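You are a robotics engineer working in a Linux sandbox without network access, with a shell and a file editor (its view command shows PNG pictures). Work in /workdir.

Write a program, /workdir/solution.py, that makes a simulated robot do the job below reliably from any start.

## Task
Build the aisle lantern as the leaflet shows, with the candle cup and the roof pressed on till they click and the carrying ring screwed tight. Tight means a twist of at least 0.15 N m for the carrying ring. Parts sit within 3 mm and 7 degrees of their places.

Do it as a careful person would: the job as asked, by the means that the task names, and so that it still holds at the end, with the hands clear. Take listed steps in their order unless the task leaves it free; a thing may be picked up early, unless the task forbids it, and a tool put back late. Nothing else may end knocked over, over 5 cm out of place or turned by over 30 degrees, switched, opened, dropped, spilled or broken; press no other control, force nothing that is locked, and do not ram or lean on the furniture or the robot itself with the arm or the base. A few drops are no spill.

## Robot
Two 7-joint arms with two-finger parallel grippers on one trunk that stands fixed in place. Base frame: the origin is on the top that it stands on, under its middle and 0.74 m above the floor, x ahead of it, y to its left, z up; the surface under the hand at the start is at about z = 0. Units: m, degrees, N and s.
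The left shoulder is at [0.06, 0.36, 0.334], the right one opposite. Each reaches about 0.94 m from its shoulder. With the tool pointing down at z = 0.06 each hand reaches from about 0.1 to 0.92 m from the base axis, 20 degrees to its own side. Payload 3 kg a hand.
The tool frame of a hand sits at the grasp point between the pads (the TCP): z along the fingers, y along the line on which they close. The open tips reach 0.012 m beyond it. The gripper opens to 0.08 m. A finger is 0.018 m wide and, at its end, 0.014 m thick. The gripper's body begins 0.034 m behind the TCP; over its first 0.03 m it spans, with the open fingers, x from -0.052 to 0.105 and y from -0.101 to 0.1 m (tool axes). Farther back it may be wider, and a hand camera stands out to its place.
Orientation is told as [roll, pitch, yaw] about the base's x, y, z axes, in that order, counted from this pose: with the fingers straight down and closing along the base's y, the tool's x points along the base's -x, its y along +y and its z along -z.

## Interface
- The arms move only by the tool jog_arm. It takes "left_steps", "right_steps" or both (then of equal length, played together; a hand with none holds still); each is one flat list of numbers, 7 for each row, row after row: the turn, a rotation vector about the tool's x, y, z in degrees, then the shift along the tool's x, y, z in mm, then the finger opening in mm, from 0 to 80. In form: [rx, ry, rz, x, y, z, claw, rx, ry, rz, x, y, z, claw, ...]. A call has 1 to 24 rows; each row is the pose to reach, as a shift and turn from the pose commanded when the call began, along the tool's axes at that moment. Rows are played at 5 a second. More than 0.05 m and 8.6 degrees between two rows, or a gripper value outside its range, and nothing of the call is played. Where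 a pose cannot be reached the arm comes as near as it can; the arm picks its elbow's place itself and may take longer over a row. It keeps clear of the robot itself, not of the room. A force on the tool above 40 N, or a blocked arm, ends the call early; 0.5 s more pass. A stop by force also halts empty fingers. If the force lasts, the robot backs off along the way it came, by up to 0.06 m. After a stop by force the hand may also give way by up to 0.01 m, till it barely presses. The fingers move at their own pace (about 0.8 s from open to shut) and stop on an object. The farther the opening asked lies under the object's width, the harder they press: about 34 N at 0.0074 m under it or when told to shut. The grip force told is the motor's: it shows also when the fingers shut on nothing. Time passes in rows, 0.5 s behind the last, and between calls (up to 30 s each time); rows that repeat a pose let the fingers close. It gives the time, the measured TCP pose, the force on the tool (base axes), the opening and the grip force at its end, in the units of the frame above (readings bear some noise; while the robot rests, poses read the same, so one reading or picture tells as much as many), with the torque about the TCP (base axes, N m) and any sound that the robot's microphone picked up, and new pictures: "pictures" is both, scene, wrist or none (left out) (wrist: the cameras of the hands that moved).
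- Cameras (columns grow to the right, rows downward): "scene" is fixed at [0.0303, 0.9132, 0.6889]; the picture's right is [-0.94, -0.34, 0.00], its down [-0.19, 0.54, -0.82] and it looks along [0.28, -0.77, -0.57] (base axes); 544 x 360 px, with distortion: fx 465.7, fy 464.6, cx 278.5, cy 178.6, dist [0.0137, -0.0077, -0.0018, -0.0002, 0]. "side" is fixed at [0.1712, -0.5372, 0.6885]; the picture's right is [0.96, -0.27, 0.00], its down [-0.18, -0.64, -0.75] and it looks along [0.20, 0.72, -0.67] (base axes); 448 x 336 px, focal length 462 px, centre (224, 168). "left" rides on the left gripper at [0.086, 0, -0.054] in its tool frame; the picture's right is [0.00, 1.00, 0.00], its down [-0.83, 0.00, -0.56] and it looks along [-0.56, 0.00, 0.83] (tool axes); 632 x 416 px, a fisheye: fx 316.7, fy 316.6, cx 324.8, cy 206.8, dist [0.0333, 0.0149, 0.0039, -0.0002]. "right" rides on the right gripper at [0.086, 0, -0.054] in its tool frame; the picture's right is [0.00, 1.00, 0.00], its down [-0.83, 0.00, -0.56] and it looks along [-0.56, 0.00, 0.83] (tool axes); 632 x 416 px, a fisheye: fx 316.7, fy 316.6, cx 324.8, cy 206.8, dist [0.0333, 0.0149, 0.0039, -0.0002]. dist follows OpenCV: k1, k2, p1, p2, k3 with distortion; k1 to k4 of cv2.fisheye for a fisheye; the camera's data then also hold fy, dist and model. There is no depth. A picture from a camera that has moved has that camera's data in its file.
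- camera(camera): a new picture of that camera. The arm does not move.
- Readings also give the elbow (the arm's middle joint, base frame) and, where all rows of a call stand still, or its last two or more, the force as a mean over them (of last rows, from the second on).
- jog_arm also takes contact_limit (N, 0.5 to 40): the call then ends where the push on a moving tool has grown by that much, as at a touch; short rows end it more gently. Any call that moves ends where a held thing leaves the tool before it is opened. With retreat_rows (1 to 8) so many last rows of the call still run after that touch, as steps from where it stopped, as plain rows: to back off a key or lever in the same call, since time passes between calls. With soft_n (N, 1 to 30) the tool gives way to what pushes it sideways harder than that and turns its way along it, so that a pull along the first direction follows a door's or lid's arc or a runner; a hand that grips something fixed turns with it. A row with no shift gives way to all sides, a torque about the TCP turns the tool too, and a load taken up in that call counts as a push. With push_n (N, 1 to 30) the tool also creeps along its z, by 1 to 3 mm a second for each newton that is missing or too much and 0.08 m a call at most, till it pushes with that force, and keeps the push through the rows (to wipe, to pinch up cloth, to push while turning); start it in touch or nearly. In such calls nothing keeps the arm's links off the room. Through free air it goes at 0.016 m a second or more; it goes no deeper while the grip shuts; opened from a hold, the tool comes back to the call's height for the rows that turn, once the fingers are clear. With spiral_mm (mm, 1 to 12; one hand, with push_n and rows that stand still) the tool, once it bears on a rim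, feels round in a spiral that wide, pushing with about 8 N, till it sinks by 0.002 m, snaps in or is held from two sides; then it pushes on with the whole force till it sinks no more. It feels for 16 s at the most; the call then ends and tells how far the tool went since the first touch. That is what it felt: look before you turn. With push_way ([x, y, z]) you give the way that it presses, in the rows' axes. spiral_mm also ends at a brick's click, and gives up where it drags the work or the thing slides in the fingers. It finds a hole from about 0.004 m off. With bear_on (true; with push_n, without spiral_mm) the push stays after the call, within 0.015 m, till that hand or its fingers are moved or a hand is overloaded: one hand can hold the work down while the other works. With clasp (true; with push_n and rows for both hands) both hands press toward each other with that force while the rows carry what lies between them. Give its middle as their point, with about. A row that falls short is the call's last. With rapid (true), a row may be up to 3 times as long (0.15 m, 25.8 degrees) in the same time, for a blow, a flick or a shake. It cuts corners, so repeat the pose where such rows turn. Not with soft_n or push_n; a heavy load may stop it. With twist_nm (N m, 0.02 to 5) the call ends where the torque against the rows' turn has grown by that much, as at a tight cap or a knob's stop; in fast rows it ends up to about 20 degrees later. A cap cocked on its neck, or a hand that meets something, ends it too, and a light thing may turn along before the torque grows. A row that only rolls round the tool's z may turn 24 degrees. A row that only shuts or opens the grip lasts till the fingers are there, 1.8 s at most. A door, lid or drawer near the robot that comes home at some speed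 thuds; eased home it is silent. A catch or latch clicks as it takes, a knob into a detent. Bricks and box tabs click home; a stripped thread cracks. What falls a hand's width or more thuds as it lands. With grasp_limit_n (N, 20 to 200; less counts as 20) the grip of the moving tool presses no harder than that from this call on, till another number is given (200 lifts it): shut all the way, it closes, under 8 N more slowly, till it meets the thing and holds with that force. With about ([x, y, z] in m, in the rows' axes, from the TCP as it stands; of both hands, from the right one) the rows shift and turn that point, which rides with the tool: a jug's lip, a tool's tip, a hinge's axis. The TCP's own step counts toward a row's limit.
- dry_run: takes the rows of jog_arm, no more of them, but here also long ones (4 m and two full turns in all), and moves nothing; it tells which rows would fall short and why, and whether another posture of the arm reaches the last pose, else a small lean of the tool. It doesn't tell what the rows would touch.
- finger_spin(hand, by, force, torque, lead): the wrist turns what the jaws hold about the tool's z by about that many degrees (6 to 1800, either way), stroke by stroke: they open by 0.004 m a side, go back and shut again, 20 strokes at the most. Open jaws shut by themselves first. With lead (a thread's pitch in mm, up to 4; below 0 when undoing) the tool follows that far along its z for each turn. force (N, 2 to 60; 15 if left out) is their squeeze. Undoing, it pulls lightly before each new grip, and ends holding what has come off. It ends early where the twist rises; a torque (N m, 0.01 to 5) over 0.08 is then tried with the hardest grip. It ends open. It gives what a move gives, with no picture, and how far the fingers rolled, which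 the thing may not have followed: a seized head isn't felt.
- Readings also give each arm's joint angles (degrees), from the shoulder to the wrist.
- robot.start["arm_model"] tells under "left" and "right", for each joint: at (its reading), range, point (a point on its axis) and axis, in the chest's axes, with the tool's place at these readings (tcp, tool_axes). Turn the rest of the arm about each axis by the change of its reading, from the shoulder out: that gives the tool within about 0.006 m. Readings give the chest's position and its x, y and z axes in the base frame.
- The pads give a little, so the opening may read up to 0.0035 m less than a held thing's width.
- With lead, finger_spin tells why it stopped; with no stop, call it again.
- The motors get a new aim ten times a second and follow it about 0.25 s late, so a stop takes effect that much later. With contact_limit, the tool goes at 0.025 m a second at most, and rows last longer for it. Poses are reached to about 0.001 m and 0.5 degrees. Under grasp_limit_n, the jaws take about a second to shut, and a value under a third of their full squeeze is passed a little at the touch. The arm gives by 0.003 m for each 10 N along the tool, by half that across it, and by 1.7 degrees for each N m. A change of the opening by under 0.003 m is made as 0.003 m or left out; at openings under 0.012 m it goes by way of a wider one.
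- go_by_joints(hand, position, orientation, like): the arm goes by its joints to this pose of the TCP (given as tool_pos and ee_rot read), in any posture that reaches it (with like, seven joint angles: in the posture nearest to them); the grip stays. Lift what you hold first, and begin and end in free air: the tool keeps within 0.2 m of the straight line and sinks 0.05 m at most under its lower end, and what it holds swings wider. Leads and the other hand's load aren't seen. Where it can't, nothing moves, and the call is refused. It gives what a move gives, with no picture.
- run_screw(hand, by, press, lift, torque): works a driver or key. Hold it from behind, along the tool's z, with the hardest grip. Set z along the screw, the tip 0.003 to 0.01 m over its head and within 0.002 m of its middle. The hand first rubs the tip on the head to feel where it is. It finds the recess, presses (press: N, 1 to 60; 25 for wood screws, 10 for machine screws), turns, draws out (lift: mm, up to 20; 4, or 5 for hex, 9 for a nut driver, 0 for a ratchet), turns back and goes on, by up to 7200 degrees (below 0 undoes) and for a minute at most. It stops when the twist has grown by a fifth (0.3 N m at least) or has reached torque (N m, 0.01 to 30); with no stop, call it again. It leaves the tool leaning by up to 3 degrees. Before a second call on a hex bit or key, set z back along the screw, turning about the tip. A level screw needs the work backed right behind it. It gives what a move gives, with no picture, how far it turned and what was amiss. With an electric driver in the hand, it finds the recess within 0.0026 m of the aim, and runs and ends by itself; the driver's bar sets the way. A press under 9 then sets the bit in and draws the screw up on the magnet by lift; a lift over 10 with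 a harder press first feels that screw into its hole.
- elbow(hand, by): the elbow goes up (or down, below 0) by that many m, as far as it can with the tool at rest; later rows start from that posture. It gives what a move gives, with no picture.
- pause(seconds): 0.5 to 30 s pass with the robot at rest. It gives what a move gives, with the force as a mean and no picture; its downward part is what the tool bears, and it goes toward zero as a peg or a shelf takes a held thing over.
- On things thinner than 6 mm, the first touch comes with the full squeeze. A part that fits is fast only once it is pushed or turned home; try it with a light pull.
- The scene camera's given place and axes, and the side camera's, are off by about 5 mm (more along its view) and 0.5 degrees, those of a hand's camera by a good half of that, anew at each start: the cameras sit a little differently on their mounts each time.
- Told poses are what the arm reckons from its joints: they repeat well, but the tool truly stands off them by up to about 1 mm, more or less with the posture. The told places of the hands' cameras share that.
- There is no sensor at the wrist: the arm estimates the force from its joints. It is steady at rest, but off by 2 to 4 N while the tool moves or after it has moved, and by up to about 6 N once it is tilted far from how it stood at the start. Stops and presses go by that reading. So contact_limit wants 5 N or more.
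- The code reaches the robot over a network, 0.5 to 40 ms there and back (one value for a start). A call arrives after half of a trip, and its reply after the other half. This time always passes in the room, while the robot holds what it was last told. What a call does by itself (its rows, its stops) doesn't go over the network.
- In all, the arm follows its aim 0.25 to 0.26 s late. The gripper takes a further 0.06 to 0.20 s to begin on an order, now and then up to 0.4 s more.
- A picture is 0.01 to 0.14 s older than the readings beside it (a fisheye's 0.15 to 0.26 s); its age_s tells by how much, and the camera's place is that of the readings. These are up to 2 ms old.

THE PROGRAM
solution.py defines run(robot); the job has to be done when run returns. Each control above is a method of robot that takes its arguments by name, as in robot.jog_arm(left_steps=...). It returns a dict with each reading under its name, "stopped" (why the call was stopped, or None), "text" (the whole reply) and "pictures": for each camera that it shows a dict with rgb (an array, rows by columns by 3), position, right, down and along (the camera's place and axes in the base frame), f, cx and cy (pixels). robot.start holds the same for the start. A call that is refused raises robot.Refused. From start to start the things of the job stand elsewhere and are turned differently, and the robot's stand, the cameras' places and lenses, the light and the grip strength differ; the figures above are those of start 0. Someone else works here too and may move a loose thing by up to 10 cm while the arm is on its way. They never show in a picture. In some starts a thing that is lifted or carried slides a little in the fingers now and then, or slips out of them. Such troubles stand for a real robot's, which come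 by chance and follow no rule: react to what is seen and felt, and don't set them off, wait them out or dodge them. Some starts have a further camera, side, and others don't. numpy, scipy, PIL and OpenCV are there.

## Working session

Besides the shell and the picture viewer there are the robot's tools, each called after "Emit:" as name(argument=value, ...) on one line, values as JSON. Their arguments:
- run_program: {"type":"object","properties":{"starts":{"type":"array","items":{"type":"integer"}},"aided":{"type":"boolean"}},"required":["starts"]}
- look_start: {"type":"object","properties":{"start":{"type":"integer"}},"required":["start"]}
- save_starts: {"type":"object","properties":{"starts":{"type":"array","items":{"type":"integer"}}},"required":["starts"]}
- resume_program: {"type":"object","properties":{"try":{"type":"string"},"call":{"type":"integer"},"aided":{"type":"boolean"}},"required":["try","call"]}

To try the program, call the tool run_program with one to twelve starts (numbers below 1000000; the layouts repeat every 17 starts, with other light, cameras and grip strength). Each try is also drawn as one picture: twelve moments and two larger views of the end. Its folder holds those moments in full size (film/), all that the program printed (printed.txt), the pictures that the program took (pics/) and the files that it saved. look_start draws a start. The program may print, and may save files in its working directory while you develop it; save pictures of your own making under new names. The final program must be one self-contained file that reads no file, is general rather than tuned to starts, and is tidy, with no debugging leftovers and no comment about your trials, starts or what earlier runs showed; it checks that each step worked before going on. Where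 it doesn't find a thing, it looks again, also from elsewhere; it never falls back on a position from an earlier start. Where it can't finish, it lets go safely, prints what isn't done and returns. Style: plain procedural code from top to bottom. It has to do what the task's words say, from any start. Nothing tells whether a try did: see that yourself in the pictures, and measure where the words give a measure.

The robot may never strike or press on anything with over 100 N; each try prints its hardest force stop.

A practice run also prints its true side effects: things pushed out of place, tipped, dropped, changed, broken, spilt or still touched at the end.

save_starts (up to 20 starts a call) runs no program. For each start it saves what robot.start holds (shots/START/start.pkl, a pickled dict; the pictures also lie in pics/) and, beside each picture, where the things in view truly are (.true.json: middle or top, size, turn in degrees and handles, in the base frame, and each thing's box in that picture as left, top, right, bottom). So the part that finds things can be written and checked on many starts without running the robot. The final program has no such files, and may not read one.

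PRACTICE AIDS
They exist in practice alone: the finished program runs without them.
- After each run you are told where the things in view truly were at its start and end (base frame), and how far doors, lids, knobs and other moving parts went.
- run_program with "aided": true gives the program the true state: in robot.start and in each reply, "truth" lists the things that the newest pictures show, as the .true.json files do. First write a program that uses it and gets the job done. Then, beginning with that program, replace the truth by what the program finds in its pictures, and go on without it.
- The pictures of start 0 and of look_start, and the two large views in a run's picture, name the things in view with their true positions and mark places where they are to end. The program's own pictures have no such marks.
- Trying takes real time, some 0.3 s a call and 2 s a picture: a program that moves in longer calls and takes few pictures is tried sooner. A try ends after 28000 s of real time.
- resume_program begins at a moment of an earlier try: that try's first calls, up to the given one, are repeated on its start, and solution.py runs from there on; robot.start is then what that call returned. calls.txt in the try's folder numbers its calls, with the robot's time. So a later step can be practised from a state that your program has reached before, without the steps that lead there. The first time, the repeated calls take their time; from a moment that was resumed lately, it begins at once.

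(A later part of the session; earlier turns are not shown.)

```bash
cd /workdir; cat src/p6_plan.py src/p7_hands.py
```

```text
# ---------------------------------------------------------------- choosing grips

LIFT = 0.14
# For each thing: its width where it is gripped, and the opening before the grip.
GRIPPED = {"frame": (0.014, 0.034), "cup": (0.0445, 0.062), "candle": (0.0355, 0.054), "pane": (0.003, 0.022),
           "roof": (0.0356, 0.056), "hood": (0.0535, 0.072), "ring": (0.0265, 0.068)}
# The grip on the ring's loop for screwing, in the ring's frame.
LOOP_GRIP = shift(z=0.047) @ DOWN


def opening_for(name, pose):
    return 0.076 if lies(pose) and name != "ring" else GRIPPED[kind_of(name)][1]


def footing(pose):
    """The pose of a thing that stands. For one that lies, a level pose under its foot end, however it is rolled."""
    if not lies(pose):
        return pose
    return shift(*carried(pose, np.array([0, 0, 0.0056]))[:2]) @ turn("z", heading(pose[:3, 2]))


def pitched(height, pitch):
    """The tool at that height over the table, or as much higher as keeps its tips off it. A pitch raises the camera."""
    tips = 0.012 * np.cos(np.radians(pitch)) + 0.009 * abs(np.sin(np.radians(pitch)))
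    return shift(z=max(height, tips + 0.002)) @ turn("y", pitch) @ DOWN


def grips_for(name, pose, goals, for_building):
    """Pairs of effort and tool pose in the thing's own frame, the plainest first."""
    kind = kind_of(name)
    if kind == "frame":
        # Pushed by a post at its back, the frame digs its front edge into the table.
        ahead = unit(carried(inverse(pose), goals[0][:3, 3]))
        grips = [(0.8 - ahead @ post[:3, 3] / 0.07, shift(z=0.124) @ post @ turn("z", yaw) @ DOWN)
                 for post in (turn("z", corner) @ shift(0.052, 0.052) for corner in QUARTERS) for yaw in QUARTERS
                 if ahead @ post[:3, 3] > -0.01]
    elif kind == "ring" and for_building:
        # The other hand needs the side of the loop free, so the camera is turned or raised from there.
        grips = [(pitch / 30, inverse(pose) @ footing(pose) @ turn("z", yaw) @ pitched(0.0155, pitch))
                 for yaw, pitch in ((0, 0), (180, 30), (180, 45))]
    elif lies(pose) and for_building:
        grips = []
    elif lies(pose) and goals and not lies(goals[0]):
        # Only a steeply slanted hand stays off the table both while the thing lies and once it is stood up.
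        grips = [(0, shift(-0.001, 0, 0.04) @ turn("yz", (66, 180)) @ DOWN), (0, shift(-0.005, 0, 0.043) @ turn("y", -38) @ DOWN)]
    elif lies(pose) or kind == "ring":
        # From aslant the closing fingers turn the thing to suit themselves. Steep pitches need some height.
        thick, middle = (carried(pose, np.array([0, 0, z])) for z in
                         {"ring": (0.0065, 0.026), "candle": (0.025, 0.025), "cup": (0.036, 0.024)}[kind])
        pitches = {0: 0.0155, 15: 0, -18: 0, 30: 0, 42: 0, 52: 0.024, -30: 0.027, 60: 0.0325}
        grips = [(abs(pitch) / 40 + effort, np.array([
            inverse(pose) @ shift(*place[:2]) @ turn("z", heading(pose[:3, 2]) + side + yaw) @ pitched(max(place[2], least), pitch)
            for side in (0, 180) for yaw in yaws])) for pitch, least in pitches.items() if least < thick[2] + 0.011
            for effort, place, yaws in ((0, thick, (0, -15, 15)), (0.6, thick, (-45, -30, 30, 45)), (1.2, middle, (60, 75, 90, 105, 120)))]
    else:
        height = {"cup": 0.038, "candle": 0.036, "pane": 0.114, "roof": 0.063, "hood": 0.013}[kind]
        pitches = (0,) if for_building and kind in ("cup", "candle", "roof") else (0, 15, -18, 30, -30, 42, 52, 62)
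        grips = [(max(pitch / 30, -pitch / 20) + abs(aside) * 40, shift(aside) @ pitched(height, pitch))
                 for pitch in pitches for aside in ((0, 0.02, -0.02) if kind == "pane" else (0,))]
    return sorted(grips, key=lambda grip: grip[0])


def alike(name, poses):
    """All the poses in which a thing looks as it does in one of these."""
    period = 360 if name == "frame" else PERIODS.get(kind_of(name), 15)
    return np.array([pose @ turn("z", angle) for pose in poses for angle in range(0, 360, 360 if lies(pose) else period)])


def height_over(goal):
    """From how far up a thing is lowered to a goal, so that it clears the frame's posts."""
    return max(0.08, 0.16 - goal[2, 3])


def best_reach(job, hand, name, poses, grip, height):
    """The easiest of the thing's poses at which to hold it in that grip, coming down from that height, or None."""
    tools = poses @ grip
    poses = np.broadcast_to(poses, tools.shape)
    postures, costs = postures_for(job, hand, tools)
    paths = [postures]
    for part in (0.5, 1):
        postures, reached = solve(job.arms[hand], shift(z=part * height) @ tools, postures)
        costs = np.where(reached, np.maximum(costs, strain(job.arms[hand], postures)), np.inf)
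        paths.insert(0, postures)
    costs += np.abs(postures - posture_of(job, hand)).mean(axis=1) / 500 + failures_near(job, hand, postures)
    around = surroundings(job, hand, [name])
    best = None
    for index in np.argsort(costs):
        if costs[index] >= (best.cost if best else 2.5):
            break
        path = np.array(paths)[:, index]
        gap = clearance(job, hand, path, around, opening_for(name, poses[index])).min()
        cost = costs[index] + 0.01 / np.clip(gap, 1e-4, 0.03) - 1 / 3
        if gap > 0.006 and cost < (best.cost if best else np.inf):
            best = SimpleNamespace(hand=hand, cost=cost, pose=poses[index], tool=tools[index], postures=path,
                                   height=height)
    return best


def plan_grip(job, name, pose, goals, hands=HANDS, for_building=True):
    """The easiest way to grip a thing at that pose with which it can also be put at one of the goals, or None."""
    best = None
    for (effort, grip), hand in itertools.product(grips_for(name, pose, goals, for_building), hands):
        if best and best.cost < effort + 0.15:
            break
        plan = best_reach(job, hand, name, alike(name, [pose]), grip, LIFT)
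        if plan and goals:
            arrival = best_reach(job, hand, name, alike(name, goals), inverse(plan.pose) @ plan.tool, height_over(goals[0]))
            plan.cost += arrival.cost if arrival else np.inf
        if plan and plan.cost + effort < (best.cost if best else np.inf):
            best = plan
            best.cost += effort
            best.for_building = for_building
    return best


def free_places(job, name):
    """Poses at which a thing can be put aside, the roomiest first."""
    if kind_of(name) == "pane":
        return vacant(job, "block", SLOTS)
    pose, size = job.things[name], shape_of(name).high
    places = grid_of((0.4, 0.05), (0.2, 0.4), 0.02)
    room = cKDTree(footprints(job, [name])).query(places)[0] - (size[2] if lies(pose) else 1.42 * size[0])
    room = np.minimum(room, np.min(-places @ job.table[:, :2].T - job.table[:, 2], axis=1) - 0.12)
    merit = np.minimum(room, 0.08) - 0.15 * np.linalg.norm(places - (0.38, 0), axis=1)
    chosen = []
    for index in np.argsort(-merit):
        if room[index] > 0.02 and all(np.linalg.norm(places[index] - other) > 0.07 for other in chosen):
            chosen.append(places[index])
    upright = [shift(*place) for place in chosen[:8] if name != "ring"]
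    rest = turn("z", -heading(pose[:3, 2])) @ shift(*-pose[:2, 3]) @ pose
    return upright + [shift(*place) @ turn("z", yaw) @ rest for place in chosen[:5] for yaw in QUARTERS if lies(pose)]


def handy_places(job, name, goals, hands):
    """Yields the free places from which a thing can be taken to one of the goals, the awkward ones last."""
    awkward = []
    for spot in free_places(job, name):
        if lies(spot) and name != "ring":
            plan = plan_grip(job, name, spot, [footing(spot)], for_building=False)
        else:
            plan = plan_grip(job, name, spot, goals, hands)
        if plan and plan.cost < 1.2:
            yield spot
        elif plan:
            awkward.append((plan.cost, spot))
    for _, spot in sorted(awkward, key=lambda pair: pair[0]):
        yield spot


def roomier_place(job, hemmed=None):
    """The pose to slide the frame to, away from the arms, the mast and a thing that it hems in, or None."""
    frame = job.things["frame"]
    steps = grid_of(np.zeros(2), 0.15, 0.006)
    places = frame[:2, 3] + steps
    posts = np.array([arm.points[0, :2] for arm in job.arms.values()] + [(0, 0)])
    lack = np.max(np.array([0.275, 0.275, 0.25]) - cdist(places, posts), axis=1).clip(0)
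    if hemmed:
        lack += (0.3 - np.linalg.norm(places - job.things[hemmed][:2, 3], axis=1)).clip(0) / 2
    here = np.argmin(np.linalg.norm(steps, axis=1))
    others = np.vstack([carried(inverse(frame) @ pose, form.shell) for form, pose in standing(job, job.lantern)])
    tree = cKDTree(others[:, :2])
    gaps = np.min([tree.query(part * steps @ frame[:2, :2], p=np.inf)[0] for part in np.linspace(0, 1, 12)], axis=0)
    free = gaps > min(0.08, gaps[here] - 0.001)
    best = np.argmin(np.where(free, 5 * lack + np.linalg.norm(steps, axis=1), np.inf))
    return shift(*steps[best]) @ frame if lack[here] - lack[best] > 0.012 else None


def imagined(job, gone, **placed):
    """The job as it would stand with some things gone and some at other poses."""
    things = {name: pose for name, pose in job.things.items() if name not in gone}
    return SimpleNamespace(**{**vars(job), "things": {**things, **placed}})


def effort_to_grip(job, name):
    plan = plan_grip(job, name, job.things[name], [], for_building=False)
    return plan.cost if plan else 10


def blocker_of(job, hemmed):
    """The loose neighbour whose absence would help most to grip the last of the hemmed things, and where it can go."""
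    name = hemmed[-1]
    apart = {other: distance(pose, job.things[name]) for other, pose in job.things.items()}
    places = {other: [spot for spot in free_places(job, other) if distance(spot, job.things[name]) > apart[other] + 0.04]
              for other in ("cup", "candle", "roof", "hood", "ring") if other not in job.lantern + hemmed}
    if not set(job.lantern) & set(PANES) and roomier_place(job, name) is not None:
        places["frame"] = [roomier_place(job, name)]
    near = [other for other in places if places[other] and apart[other] < 0.25]
    if not near:
        raise Trouble(f"the hands cannot get at the {name}")
    blocker = min(near, key=lambda other: effort_to_grip(imagined(job, group_of(job, other)), name) + apart[other])
    return blocker, places[blocker]


def plan_screwing(job, hand):
    """Postures with the tool upright over the stud, the wrist rolled from one end of its range to the other in the
    way that tightens, or None if the hand has no room for that."""
    arm = job.arms[hand]
    plan = best_reach(job, hand, "ring", alike("hood", [job.things["frame"]]), shift(z=0.215) @ LOOP_GRIP, 0.08)
    if plan is None or plan.cost > 1.5:
        return None
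    postures = np.repeat(plan.postures[-1:], 31, axis=0)
    postures[:, 6] = np.linspace(arm.low[6] + 12, arm.high[6] - 12, 31)[::int(np.sign(arm.axes[6] @ arm.tool[:3, 2]))]
    return postures if clearance(job, hand, postures, surroundings(job, hand, ["ring"])).min() > 0.003 else None


def plan_hand_over(job, giver):
    """The easiest postures for the giver to hold the ring out and for the taker to stand off from its loop."""
    taker = OTHER[giver]
    side = 1 if taker == "left" else -1
    toward_giver = -job.held[giver].in_tool[2, :3]
    rings = np.array([shift(x, -0.03 * side, z) @ turn("zxz", (90 - heading(toward_giver), tilt, 90 + 90 * side + yaw))
                      for x in (0.36, 0.44) for z in (0.34, 0.42) for yaw in (-25, 0, 25) for tilt in (45, 65, 85)])
    offers = rings @ inverse(job.held[giver].in_tool)
    giving, effort = postures_for(job, giver, offers)
    gaps = clearance(job, giver, giving, surroundings(job, giver))
    best = None
    for grip in (LOOP_GRIP, turn("z", 180) @ LOOP_GRIP):
        if grip[:2, 0] @ unit(toward_giver[:2]) > 0.3:
            continue
        taking, costs = postures_for(job, taker, rings @ grip)
        waiting, reached = solve(job.arms[taker], rings @ grip @ shift(z=-0.12), taking)
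        costs = np.where(reached, effort + np.maximum(costs, strain(job.arms[taker], waiting)), np.inf)
        for index in np.argsort(costs)[:12]:
            gap = clearance(job, taker, waiting[index, None], surroundings(job, taker, other_posture=giving[index]), 0.024)
            cost = costs[index] + 0.01 / np.clip(min(gap[0], gaps[index]), 1e-4, 0.04)
            if cost < (best.cost if best else 5):
                best = SimpleNamespace(cost=cost, grip=grip, offer=offers[index], giving=giving[index],
                                       waiting=waiting[index])
    return best


# ---------------------------------------------------------------- taking things and putting them down


def anchor_of(job, name):
    """The thing that shows best where this one is."""
    group = group_of(job, name)
    return "roof" if "roof" in group else group[0]


def look_for(job, hand, name):
    """Finds a thing anew in a picture. Returns how far it is from where it was thought to be."""
    anchor = anchor_of(job, name)
    before = job.things[anchor]
    if not locate(job, [take_view(job, hand)], anchor):
        rise(job, hand, 0.3)
        find_again(job, anchor)
        return np.inf
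    points = shape_of(anchor).shell
    return np.linalg.norm(carried(footing(job.things[anchor]), points) - carried(footing(before), points), axis=1).max()


def tool_for(job, hand, name, spot, height=0.0):
    """The tool's pose that brings the load, or else the tool itself, that high over a spot on a thing."""
    grip = inverse(job.held[hand].in_tool) if hand in job.held else np.eye(4)
    return shift(z=height) @ footing(job.things[name]) @ spot @ grip


def close_in(job, plan, name, spot, low):
    """Goes to a low height over a spot on a thing and checks its place by sight. Returns False if it has moved."""
    hand = plan.hand
    travel(job, hand, shift(z=plan.height) @ plan.tool, plan.postures)
    moved = look_for(job, hand, name)
    if moved > 0.012:
        return False
    if moved > 0.004:
        move_freely(job, hand, tool_for(job, hand, name, spot, plan.height))
    for _ in range(3):
        if not move(job, hand, tool_for(job, hand, name, spot, low), contact_limit=10):
            job.failed[hand].append(plan.postures[0])
            break
        if look_for(job, hand, name) > 0.012:
            break
        if distance(tool_for(job, hand, name, spot, low), job.aim[hand]) < 0.0025:
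            return True
    rise(job, hand, plan.tool[2, 3] + plan.height)
    return False


def grasp(job, hand, name, in_tool, width, tolerance=0.003, for_building=True):
    """Shuts the fingers on a thing. Returns False, with the fingers open again, if they do not find its width."""
    opening = job.opening[hand]
    set_opening(job, hand, 0, grasp_limit_n=20 if name == "candle" else 200)
    found = job.now[hand + "_grip_width"]
    if abs(found - width) > tolerance or found < 0.001:
        set_opening(job, hand, opening)
        return False
    job.held[hand] = SimpleNamespace(name=name, in_tool=in_tool, width=found, opening=opening, for_building=for_building)
    return True


def release(job, hand):
    load = job.held.pop(hand)
    job.things[load.name] = tool_of(job, hand) @ load.in_tool
    set_opening(job, hand, load.opening)


def take(job, name, plan):
    """Grips a thing as planned. Returns False, with the hand up again, if that has to be planned anew."""
    hand = plan.hand
    grip = inverse(footing(job.things[name])) @ plan.tool
    variant = inverse(job.things[name]) @ plan.pose
    top = carried(job.things[name], shape_of(name).shell)[:, 2].max()
    set_opening(job, hand, opening_for(name, plan.pose))
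    low = max(top + 0.025 - plan.tool[2, 3], 0.11 - (plan.tool @ job.mounts[hand])[2, 3])
    if not close_in(job, plan, name, grip, low):
        return False
    tool = tool_for(job, hand, name, grip)
    move(job, hand, tool, contact_limit=8)
    if distance(job.aim[hand], tool) < 0.002:
        tolerance = 0.03 if lies(plan.pose) and not plan.for_building else 0.003
        in_tool = inverse(job.aim[hand]) @ job.things[name] @ variant
        if grasp(job, hand, name, in_tool, GRIPPED[kind_of(name)][0], tolerance, plan.for_building):
            return True
    job.failed[hand].append(plan.postures[0])
    rise(job, hand, plan.tool[2, 3] + plan.height)
    if name != "frame":
        lose(job, name, "was not where the fingers sought it")
    return False


def lift(job, hand):
    """Lifts what the hand has gripped off its place."""
    rise(job, hand, job.aim[hand][2, 3] + LIFT)
    if job.held[hand].name in job.rack:
        job.rack.remove(job.held[hand].name)


def put_down(job, hand, spots):
    """Sets the load down at the first of the spots that the hand can reach."""
    load = job.held[hand]
    take_view(job, hand)
    for spot in spots:
        plan = best_reach(job, hand, load.name, alike(load.name, [spot]), inverse(load.in_tool), LIFT)
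        if plan:
            travel(job, hand, shift(z=LIFT) @ plan.tool, plan.postures)
            take_view(job, hand)
            move(job, hand, shift(z=-0.001) @ plan.pose @ inverse(load.in_tool), contact_limit=6)
            if distance(tool_of(job, hand) @ load.in_tool, plan.pose) < 0.005:
                release(job, hand)
                job.things[load.name] = plan.pose
                if kind_of(load.name) == "pane":
                    job.rack.append(load.name)
            rise(job, hand, plan.tool[2, 3] + LIFT)
            if hand not in job.held:
                return
    raise Trouble(f"no place to put the {load.name} down")


def slide_frame(job, goal):
    """Slides the frame over the table by one of its posts."""
    plan = plan_grip(job, "frame", job.things["frame"], [goal])
    if plan is None:
        raise Trouble("no grip on the frame")
    if take(job, "frame", plan):
        hand = plan.hand
        load = job.held.pop(hand)
        move(job, hand, shift(z=0.002) @ job.aim[hand])
        move(job, hand, shift(z=0.002) @ goal @ inverse(load.in_tool), contact_limit=15)
        frame = tool_of(job, hand) @ load.in_tool
        relocate(job, "frame", shift(*frame[:2, 3]) @ turn("z", heading(frame[:3, 0])))
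        move(job, hand, job.things["frame"] @ inverse(load.in_tool), contact_limit=8)
        set_opening(job, hand, load.opening)
        rise(job, hand, plan.tool[2, 3] + LIFT)
        look_for(job, hand, "frame")


def move_aside(job, name, spots, hemmed=()):
    """Moves a thing to one of the spots, or else moves what keeps the hands from it."""
    if plan_grip(job, name, job.things[name], [], for_building=False):
        for spot in spots:
            plan = plan_grip(job, name, job.things[name], [spot], for_building=False)
            if plan:
                if take(job, name, plan):
                    lift(job, plan.hand)
                    put_down(job, plan.hand, [spot] + free_places(job, name))
                return
    blocker, places = blocker_of(job, [*hemmed, name])
    if blocker == "frame":
        slide_frame(job, places[0])
    else:
        move_aside(job, blocker, places, [*hemmed, name])


def right_pane(job, name):
    """Sweeps a pane that leans on its neighbour upright, with the fingertips just over the other panes, so that it
    drops back into its slot."""
    leaning = job.things[name]
    upright = shift(*leaning[:3, 3]) @ turn("z", heading(leaning[:3, 0]))
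    plan = plan_grip(imagined(job, [], **{name: upright}), name, upright, [], for_building=False)
    if plan is None:
        raise Trouble(f"the hands cannot get at the {name}")
    hand = plan.hand
    tips = plan.tool[2, 3] - 0.012 * abs(plan.tool[2, 2]) - 0.009 * abs(plan.tool[2, 0])
    last = inverse(footing(leaning)) @ shift(z=0.134 - tips) @ plan.tool
    set_opening(job, hand, 0.06)
    if close_in(job, plan, name, shift(0.045) @ last, 0.04):
        if move(job, hand, tool_for(job, hand, name, shift(0.045) @ last), contact_limit=8):
            step = difference(job.aim[hand], tool_for(job, hand, name, last))
            parts = np.minimum(np.arange(1, 21) / 16, 1)
            jog(job, hand, [(step * part, 0.06 - 0.046 * part) for part in parts], contact_limit=8)
            set_opening(job, hand, 0.004)
        lose(job, name, "has been pushed upright")


def fetch(job, name, seats, hands=HANDS):
    """Lifts a thing in a grip with which it can be put into one of its seats in the frame. Returns the hand."""
    for _ in range(12):
        for hand, load in list(job.held.items()):
            if load.name == name and load.for_building:
                return hand
            put_down(job, hand, free_places(job, load.name))
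        if name in PANES and lies(job.things[name]):
            right_pane(job, name)
            continue
        goals = [job.things["frame"] @ seat for seat in seats]
        plan = plan_grip(job, name, job.things[name], goals, hands)
        if plan is None:
            move_aside(job, name, handy_places(job, name, goals, hands))
        elif take(job, name, plan):
            lift(job, plan.hand)
    raise Trouble(f"cannot get hold of the {name}")
```

```bash
cd /workdir; cat src/p8_job.py
```

```text
# ---------------------------------------------------------------- building the lantern

# For each part: the height of its foot when it is seated, and how far above that it first meets the lantern.
SEATS = {"cup": (0.018, 0.007), "candle": (0.051, 0.0145), "pane": (0.018, 0.124), "roof": (0.135, 0.007),
         "hood": (0.203, 0.023), "ring": (0.219, 0.007)}


def seats_for(job, name):
    """The poses in the frame at which a part can go."""
    if name == "ring":
        return [shift(z=SEATS[name][0]) @ turn("z", angle) for angle in range(0, 360, 30)]
    if name in PANES:
        return [inverse(job.things["frame"]) @ groove for groove in vacant(job, "frame", GROOVES)]
    return [shift(z=SEATS[name][0])]


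def height_of_load(job, hand):
    return (tool_of(job, hand) @ job.held[hand].in_tool)[2, 3]


def push(job, hand, force):
    """Presses straight down with that force."""
    down = (-tool_of(job, hand)[2, :3]).tolist()
    jog(job, hand, [(np.zeros(6), job.opening[hand])] * 12, push_n=force, push_way=down)


def ease(job, hand):
    """Lets the arm's spring relax until the tool barely presses."""
    excess = job.now[hand + "_ft_force"][2] - 3
    if excess > 1:
        move(job, hand, shift(z=0.0003 * excess) @ job.aim[hand])
        job.aim[hand] = tool_of(job, hand)


def enter_grooves(job, hand, seat):
    """Dips one corner of the pane into its groove and draws it up to that groove's floor, so that the other
    corner clears its post. Returns the seat, or None if the pane met something."""
    away = -np.sign((job.things["frame"] @ seat)[:3, 0] @ job.aim[hand][:3, 0])
    steps = ([(-1.5, -7, 3.5)] * 3 + [(-1.5, depth, 3.5) for depth in (-5, -3, -1.5, -0.5, 0.5)]
             + [(along, 0.5, 3.5) for along in (-1.5, -0.5, 0.5, 1, 1)]
             + [(1, depth, 3.5) for depth in (1.5, 2.5, 3.5, 4.5)] + [(0.7, 6, 2.5), (0.4, 8, 1.2), (0, 10, 0), (0, 12, 0)])
    spots = [seat @ shift(away * along / 1000, 0, SEATS["pane"][1] - depth / 1000) @ turn("y", away * tilt)
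             for along, depth, tilt in steps]
    tools = [tool_for(job, hand, "frame", spot) for spot in spots]
    return seat if pass_through(job, hand, tools, contact_limit=7) else None


def feel_in(job, hand, seat):
    """Lowers the part slowly past where it meets the lantern, and a little aside each time it lands on a rim.
    Returns the seat as it was felt, or None."""
    entry = SEATS[job.held[hand].name][1]
    along, across = (job.aim[hand][:3, :2].T @ job.things["frame"][:3, :3])[:, :2]
    for x, y in ((0, 0), (1, 0), (-1, 0), (0, 1), (0, -1), (1.3, 1.3), (-1.3, -1.3), (-1.3, 1.3), (1.3, -1.3)):
        felt = shift(*(x * along + y * across) / 1000) @ seat
        move(job, hand, tool_for(job, hand, "frame", felt, entry + 0.004), contact_limit=9)
        if move(job, hand, tool_for(job, hand, "frame", felt, entry - 0.004), 0.008, contact_limit=7):
            return felt
        print("rim", x, y, round(height_of_load(job, hand) - seat[2, 3], 4))
    return None


def lower(job, hand, seat):
    """Lowers the part in the hand from just over its seat. Returns whether it went down into it."""
    kind = kind_of(job.held[hand].name)
    height, entry = SEATS[kind]
    felt = (enter_grooves if kind == "pane" else feel_in)(job, hand, seat)
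    if felt is None:
        return False
    for limit in (7, 9):
        if height + 0.0025 < height_of_load(job, hand) < height + entry - 0.002:
            move(job, hand, tool_for(job, hand, "frame", felt, -0.0005), contact_limit=limit)
    print(kind, "down", round(height_of_load(job, hand) - height, 4), job.now[hand + "_ft_force"], job.clicked)
    return height_of_load(job, hand) < height + 0.0035


def is_seated(job, hand, seat):
    """Looks whether the part in the hand sits at its seat."""
    look_for(job, hand, "frame")
    error = difference(job.things["frame"] @ seat, tool_of(job, hand) @ job.held[hand].in_tool)
    print(job.held[hand].name, "seated", np.round(error[:3] * 1000, 1), np.round(np.degrees(error[3:]), 1))
    return np.linalg.norm(error[:3]) < 0.004 and np.degrees(np.linalg.norm(error[3:5])) < 5


def insert(job, hand):
    """Sets the part in the hand into its seat, and keeps hold of it. Returns the seat."""
    load = job.held[hand]
    for _ in range(6):
        goals = [job.things["frame"] @ seat for seat in seats_for(job, load.name)]
        plan = best_reach(job, hand, load.name, alike(load.name, goals), inverse(load.in_tool), height_over(goals[0]))
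        if plan is None:
            put_down(job, hand, free_places(job, load.name))
            raise Trouble(f"the {load.name} cannot be set in with this grip")
        seat = inverse(job.things["frame"]) @ plan.pose
        job.clicked = False
        if close_in(job, plan, "frame", seat, SEATS[kind_of(load.name)][1] + 0.008):
            if lower(job, hand, seat) and (job.clicked or is_seated(job, hand, seat)):
                return seat
            rise(job, hand, plan.tool[2, 3] + plan.height)
    raise Trouble(f"the {load.name} does not go in")


def press_home(job, hand, forces):
    """Presses the part in the hand down, harder each time, until it clicks."""
    for force in forces:
        if not job.clicked:
            push(job, hand, force)
            print("pressed", force, job.clicked, round(height_of_load(job, hand), 4), job.now[hand + "_ft_force"])
    if not job.clicked:
        raise Trouble(f"the {job.held[hand].name} did not click")


def install(job, name):
    """Fetches a part and sets it into the lantern."""
    hand = fetch(job, name, seats_for(job, name))
    seat = insert(job, hand)
    if name in ("cup", "roof") or job.popped and name not in PANES:
        press_home(job, hand, (28, 30, 30) if name in ("roof", "hood") else (22, 27, 30))
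    ease(job, hand)
    release(job, hand)
    job.things[name] = job.things["frame"] @ seat
    job.lantern.append(name)
    job.failed = {hand: [] for hand in HANDS}
    rise(job, hand, job.aim[hand][2, 3] + height_over(seat))


def sight_ring(job, taker, ring):
    """Finds the ring in the other hand; it may have swung between the fingers and rolled round its own axis."""
    view, giver = take_view(job, taker), OTHER[taker]
    blockers = view.blockers + [(hand_shape(job.held[giver].width), tool_of(job, giver))]
    guesses = [tool_of(job, giver) @ turn("y", swung) @ inverse(tool_of(job, giver)) @ ring @ turn("z", roll)
               for swung in (0, -6, 6, -13, 13) for roll in (0, -20, 20, -40, 40, -65, 65)]
    seen, match = best_fit(view, SHAPES["ring"], guesses, ring, (0.0015, 0.0015, 0.001, 0.03, 0.03, 0.2), blockers)
    print("ring seen", round(match, 2), np.round(difference(ring, seen), 4))
    return seen if match > 0.3 else ring


def hand_over(job, giver):
    """Passes the ring to the other hand, which takes it by the loop with the nut pointing away."""
    taker = OTHER[giver]
    plan = plan_hand_over(job, giver)
    if plan is None:
        put_down(job, giver, free_places(job, "ring"))
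        raise Trouble("the ring cannot be handed over with this grip")
    set_opening(job, taker, 0.024)
    travel(job, giver, plan.offer, plan.giving[None])
    follow(job, taker, plan.waiting)
    ring = tool_of(job, giver) @ job.held[giver].in_tool
    for stand_off in (0.045, 0.025):
        ring = sight_ring(job, taker, ring)
        move_freely(job, taker, ring @ plan.grip @ shift(z=-stand_off))
    taken = (move(job, taker, ring @ plan.grip, contact_limit=8)
             and grasp(job, taker, "ring", inverse(plan.grip), 0.0055))
    if taken:
        release(job, giver)
    move(job, taker, ring @ plan.grip @ shift(z=-0.12), 0.1)
    if not taken:
        raise Trouble("the other hand missed the ring")


def twist(job, hand, angle, sink, rows, **options):
    """Sinks the tool that far, so that it bears on the lantern, and turns it. Returns the angle that it turned."""
    before = tool_of(job, hand)
    jog(job, hand, [(np.r_[0, 0, sink, 0, 0, np.radians(part)], 0) for part in np.linspace(0, angle, rows)], **options)
    return (heading(before[:3, 0]) - heading(tool_of(job, hand)[:3, 0]) + 30) % 360 - 30


def let_go_of_ring(job, hand):
    """Opens the fingers. Returns the torque with which the ring held against them until then."""
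    torque = job.now[hand + "_ft_torque"][2]
    job.held[hand].opening = 0.06
    release(job, hand)
    job.aim[hand] = tool_of(job, hand)
    return torque - job.now[hand + "_ft_torque"][2]


def grip_loop(job, hand, foot):
    """Grips the loop of the ring on the stud, with the tool's roll as it is."""
    yaw = heading(-tool_of(job, hand)[:3, 0])
    move(job, hand, shift(*job.things["roof"][:2, 3], foot) @ turn("z", yaw) @ LOOP_GRIP, contact_limit=8)
    if not grasp(job, hand, "ring", inverse(LOOP_GRIP), 0.0055):
        raise Trouble("the fingers missed the ring's loop")


def reach_loop(job):
    """Has a hand stand open over the ring on the stud. Returns the hand and the wrist rolls that it can turn through."""
    ring = job.things["ring"]
    for hand in sorted(HANDS, key=lambda hand: distance(job.aim[hand], ring)):
        postures = plan_screwing(job, hand)
        if postures is not None and distance(job.aim[hand], ring @ LOOP_GRIP) < 0.01:
            return hand, postures[:, 6]
        plan = best_reach(job, hand, "ring", np.array([ring, ring @ turn("z", 180)]), LOOP_GRIP, 0.08)
        if postures is not None and plan:
            set_opening(job, hand, 0.06)
            travel(job, hand, shift(z=0.08) @ plan.tool, plan.postures)
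            return hand, postures[:, 6]
    raise Trouble("no hand can get at the ring's loop")


def screw_down(job):
    """Turns the ring on the stud by half turns until it is tight."""
    hand, roll = reach_loop(job)
    way = np.sign(roll[-1] - roll[0])
    sink = 0.0015
    for _ in range(16):
        if (posture_of(job, hand)[6] - roll[0]) * way > 180:
            jog(job, hand, [(np.radians([0, 0, 0, 0, 0, -22.5 * min(row, 8)]), 0.06) for row in range(1, 10)])
        moved = look_for(job, hand, "roof")
        if np.isinf(moved):
            raise Trouble("the lantern has moved")
        if moved > 0.006:
            # The lantern turns along with the ring unless it is pressed harder on the table.
            sink = 0.0035
        grip_loop(job, hand, max(0.215, 0.219 - 0.00125 * job.screwed / 360))
        if job.popped:
            push(job, hand, 28)
            ease(job, hand)
        job.screwed += twist(job, hand, min(180, (roll[-1] - posture_of(job, hand)[6]) * way), sink, 24, twist_nm=0.45)
        stopped = job.now["stopped"]
        if stopped:
            job.screwed += twist(job, hand, 5, sink, 6)
        force = job.now[hand + "_ft_force"]
        torque = let_go_of_ring(job, hand)
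        print("stroke", round(job.screwed), bool(stopped), force, round(torque, 2))
        if torque > 0.3 and job.screwed > 800:
            rise(job, hand, 0.36)
            return
    raise Trouble("the ring does not get tight")


def set_ring_on(job):
    """Fetches the ring, takes it by its loop and sets it on the stud."""
    givers = [OTHER[hand] for hand in HANDS if plan_screwing(job, hand) is not None]
    hand = fetch(job, "ring", [], givers)
    if job.held[hand].width > 0.015:
        hand_over(job, hand)
        hand = OTHER[hand]
    insert(job, hand)
    ease(job, hand)
    let_go_of_ring(job, hand)
    job.lantern.append("ring")


def make_room(job, hemmed=None):
    """Slides the frame away from the arms' feet, and from a thing that it hems in, if the hands lack room there."""
    for _ in range(4):
        goal = roomier_place(job, hemmed)
        if goal is None:
            return
        slide_frame(job, goal)


def keep_ring_in_reach(job):
    """Slides the frame away from the ring, while that can still be done, if the lantern would hem the ring in."""
    frame = job.things["frame"]
    finished = imagined(job, PANES, **{name: frame @ shift(z=SEATS[name][0]) for name in ("roof", "hood")})
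    if effort_to_grip(finished, "ring") > 2.6:
        make_room(job, "ring")


def begin(robot):
    start = robot.start
    job = SimpleNamespace(robot=robot, now=start, arms={hand: read_arm(start, hand) for hand in HANDS}, things={},
                          held={}, opening={hand: 0.08 for hand in HANDS}, failed={hand: [] for hand in HANDS},
                          lantern=["frame"], rack=["block"], clicked=False, popped=False, screwed=0,
                          fallen=None, dropped=set())
    job.aim = {hand: tool_of(job, hand) for hand in HANDS}
    views = {name: read_view(picture) for name, picture in start["pictures"].items()}
    job.mounts = {hand: inverse(tool_of(job, hand)) @ views[hand].camera for hand in HANDS}
    job.table, job.wall = find_table(views.values())
    return job


def find_fallen(job, name):
    """Finds a thing that has slipped out of the fingers."""
    if name in PANES:
        find_pane(job, name)
        return
    pose, frame = job.things[name], job.things["frame"]
    over_seat = np.linalg.norm(pose[:2, 3] - frame[:2, 3]) < 0.01
    job.things[name] = shift(*pose[:2, 3], over_seat * SEATS[name][0]) @ turn("z", heading(pose[:3, 0]))
    job.dropped.add(name)
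    find_again(job, name)


def clear_hands(job):
    """Takes the hands up, with the fingers open unless they hold a loose part."""
    for hand in HANDS:
        if hand in job.held and job.held[hand].name in job.lantern:
            release(job, hand)
        if hand not in job.held:
            set_opening(job, hand, max(job.opening[hand], 0.03))
        rise(job, hand, 0.31)


def do_step(job, step):
    if job.fallen:
        find_fallen(job, job.fallen)
        job.fallen = None
    if step == "survey":
        for hand in HANDS:
            rise(job, hand, 0.4)
        first_survey(job)
    elif step == "frame":
        make_room(job)
    elif step == "ring":
        set_ring_on(job)
    elif step == "screwing":
        screw_down(job)
    elif step not in job.lantern:
        if step == PANES[0]:
            keep_ring_in_reach(job)
        install(job, step)


def persist(job, step):
    """Tries a step until it works, ten times and a quarter of an hour at the most. Returns whether it did."""
    deadline = job.now["time_s"] + 900
    for attempt in itertools.takewhile(lambda _: job.now["time_s"] < deadline, range(10)):
        try:
            if attempt:
                clear_hands(job)
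            do_step(job, step)
            return True
        except (Trouble, job.robot.Refused) as trouble:
            print(f"{step}: {trouble}")
    return False


def let_go_safely(job):
    """Puts down what the hands hold, if need be on what lies under them, and takes them up."""
    for hand in HANDS:
        with suppress(Trouble, job.robot.Refused):
            clear_hands(job)
            if hand in job.held:
                put_down(job, hand, free_places(job, job.held[hand].name))
        with suppress(Trouble, job.robot.Refused):
            if hand in job.held:
                move(job, hand, shift(z=-job.aim[hand][2, 3]) @ job.aim[hand], contact_limit=6)
                release(job, hand)
            clear_hands(job)


def run(robot):
    job = begin(robot)
    steps = ["survey", "frame", "cup", "candle", *PANES, "roof", "hood", "ring", "screwing"]
    for index, step in enumerate(steps):
        if not persist(job, step):
            let_go_safely(job)
            print("Not done:", ", ".join(steps[index:]))
            return
    print("Not done: the roof has come unclicked" if job.popped else "The lantern is built.")
```

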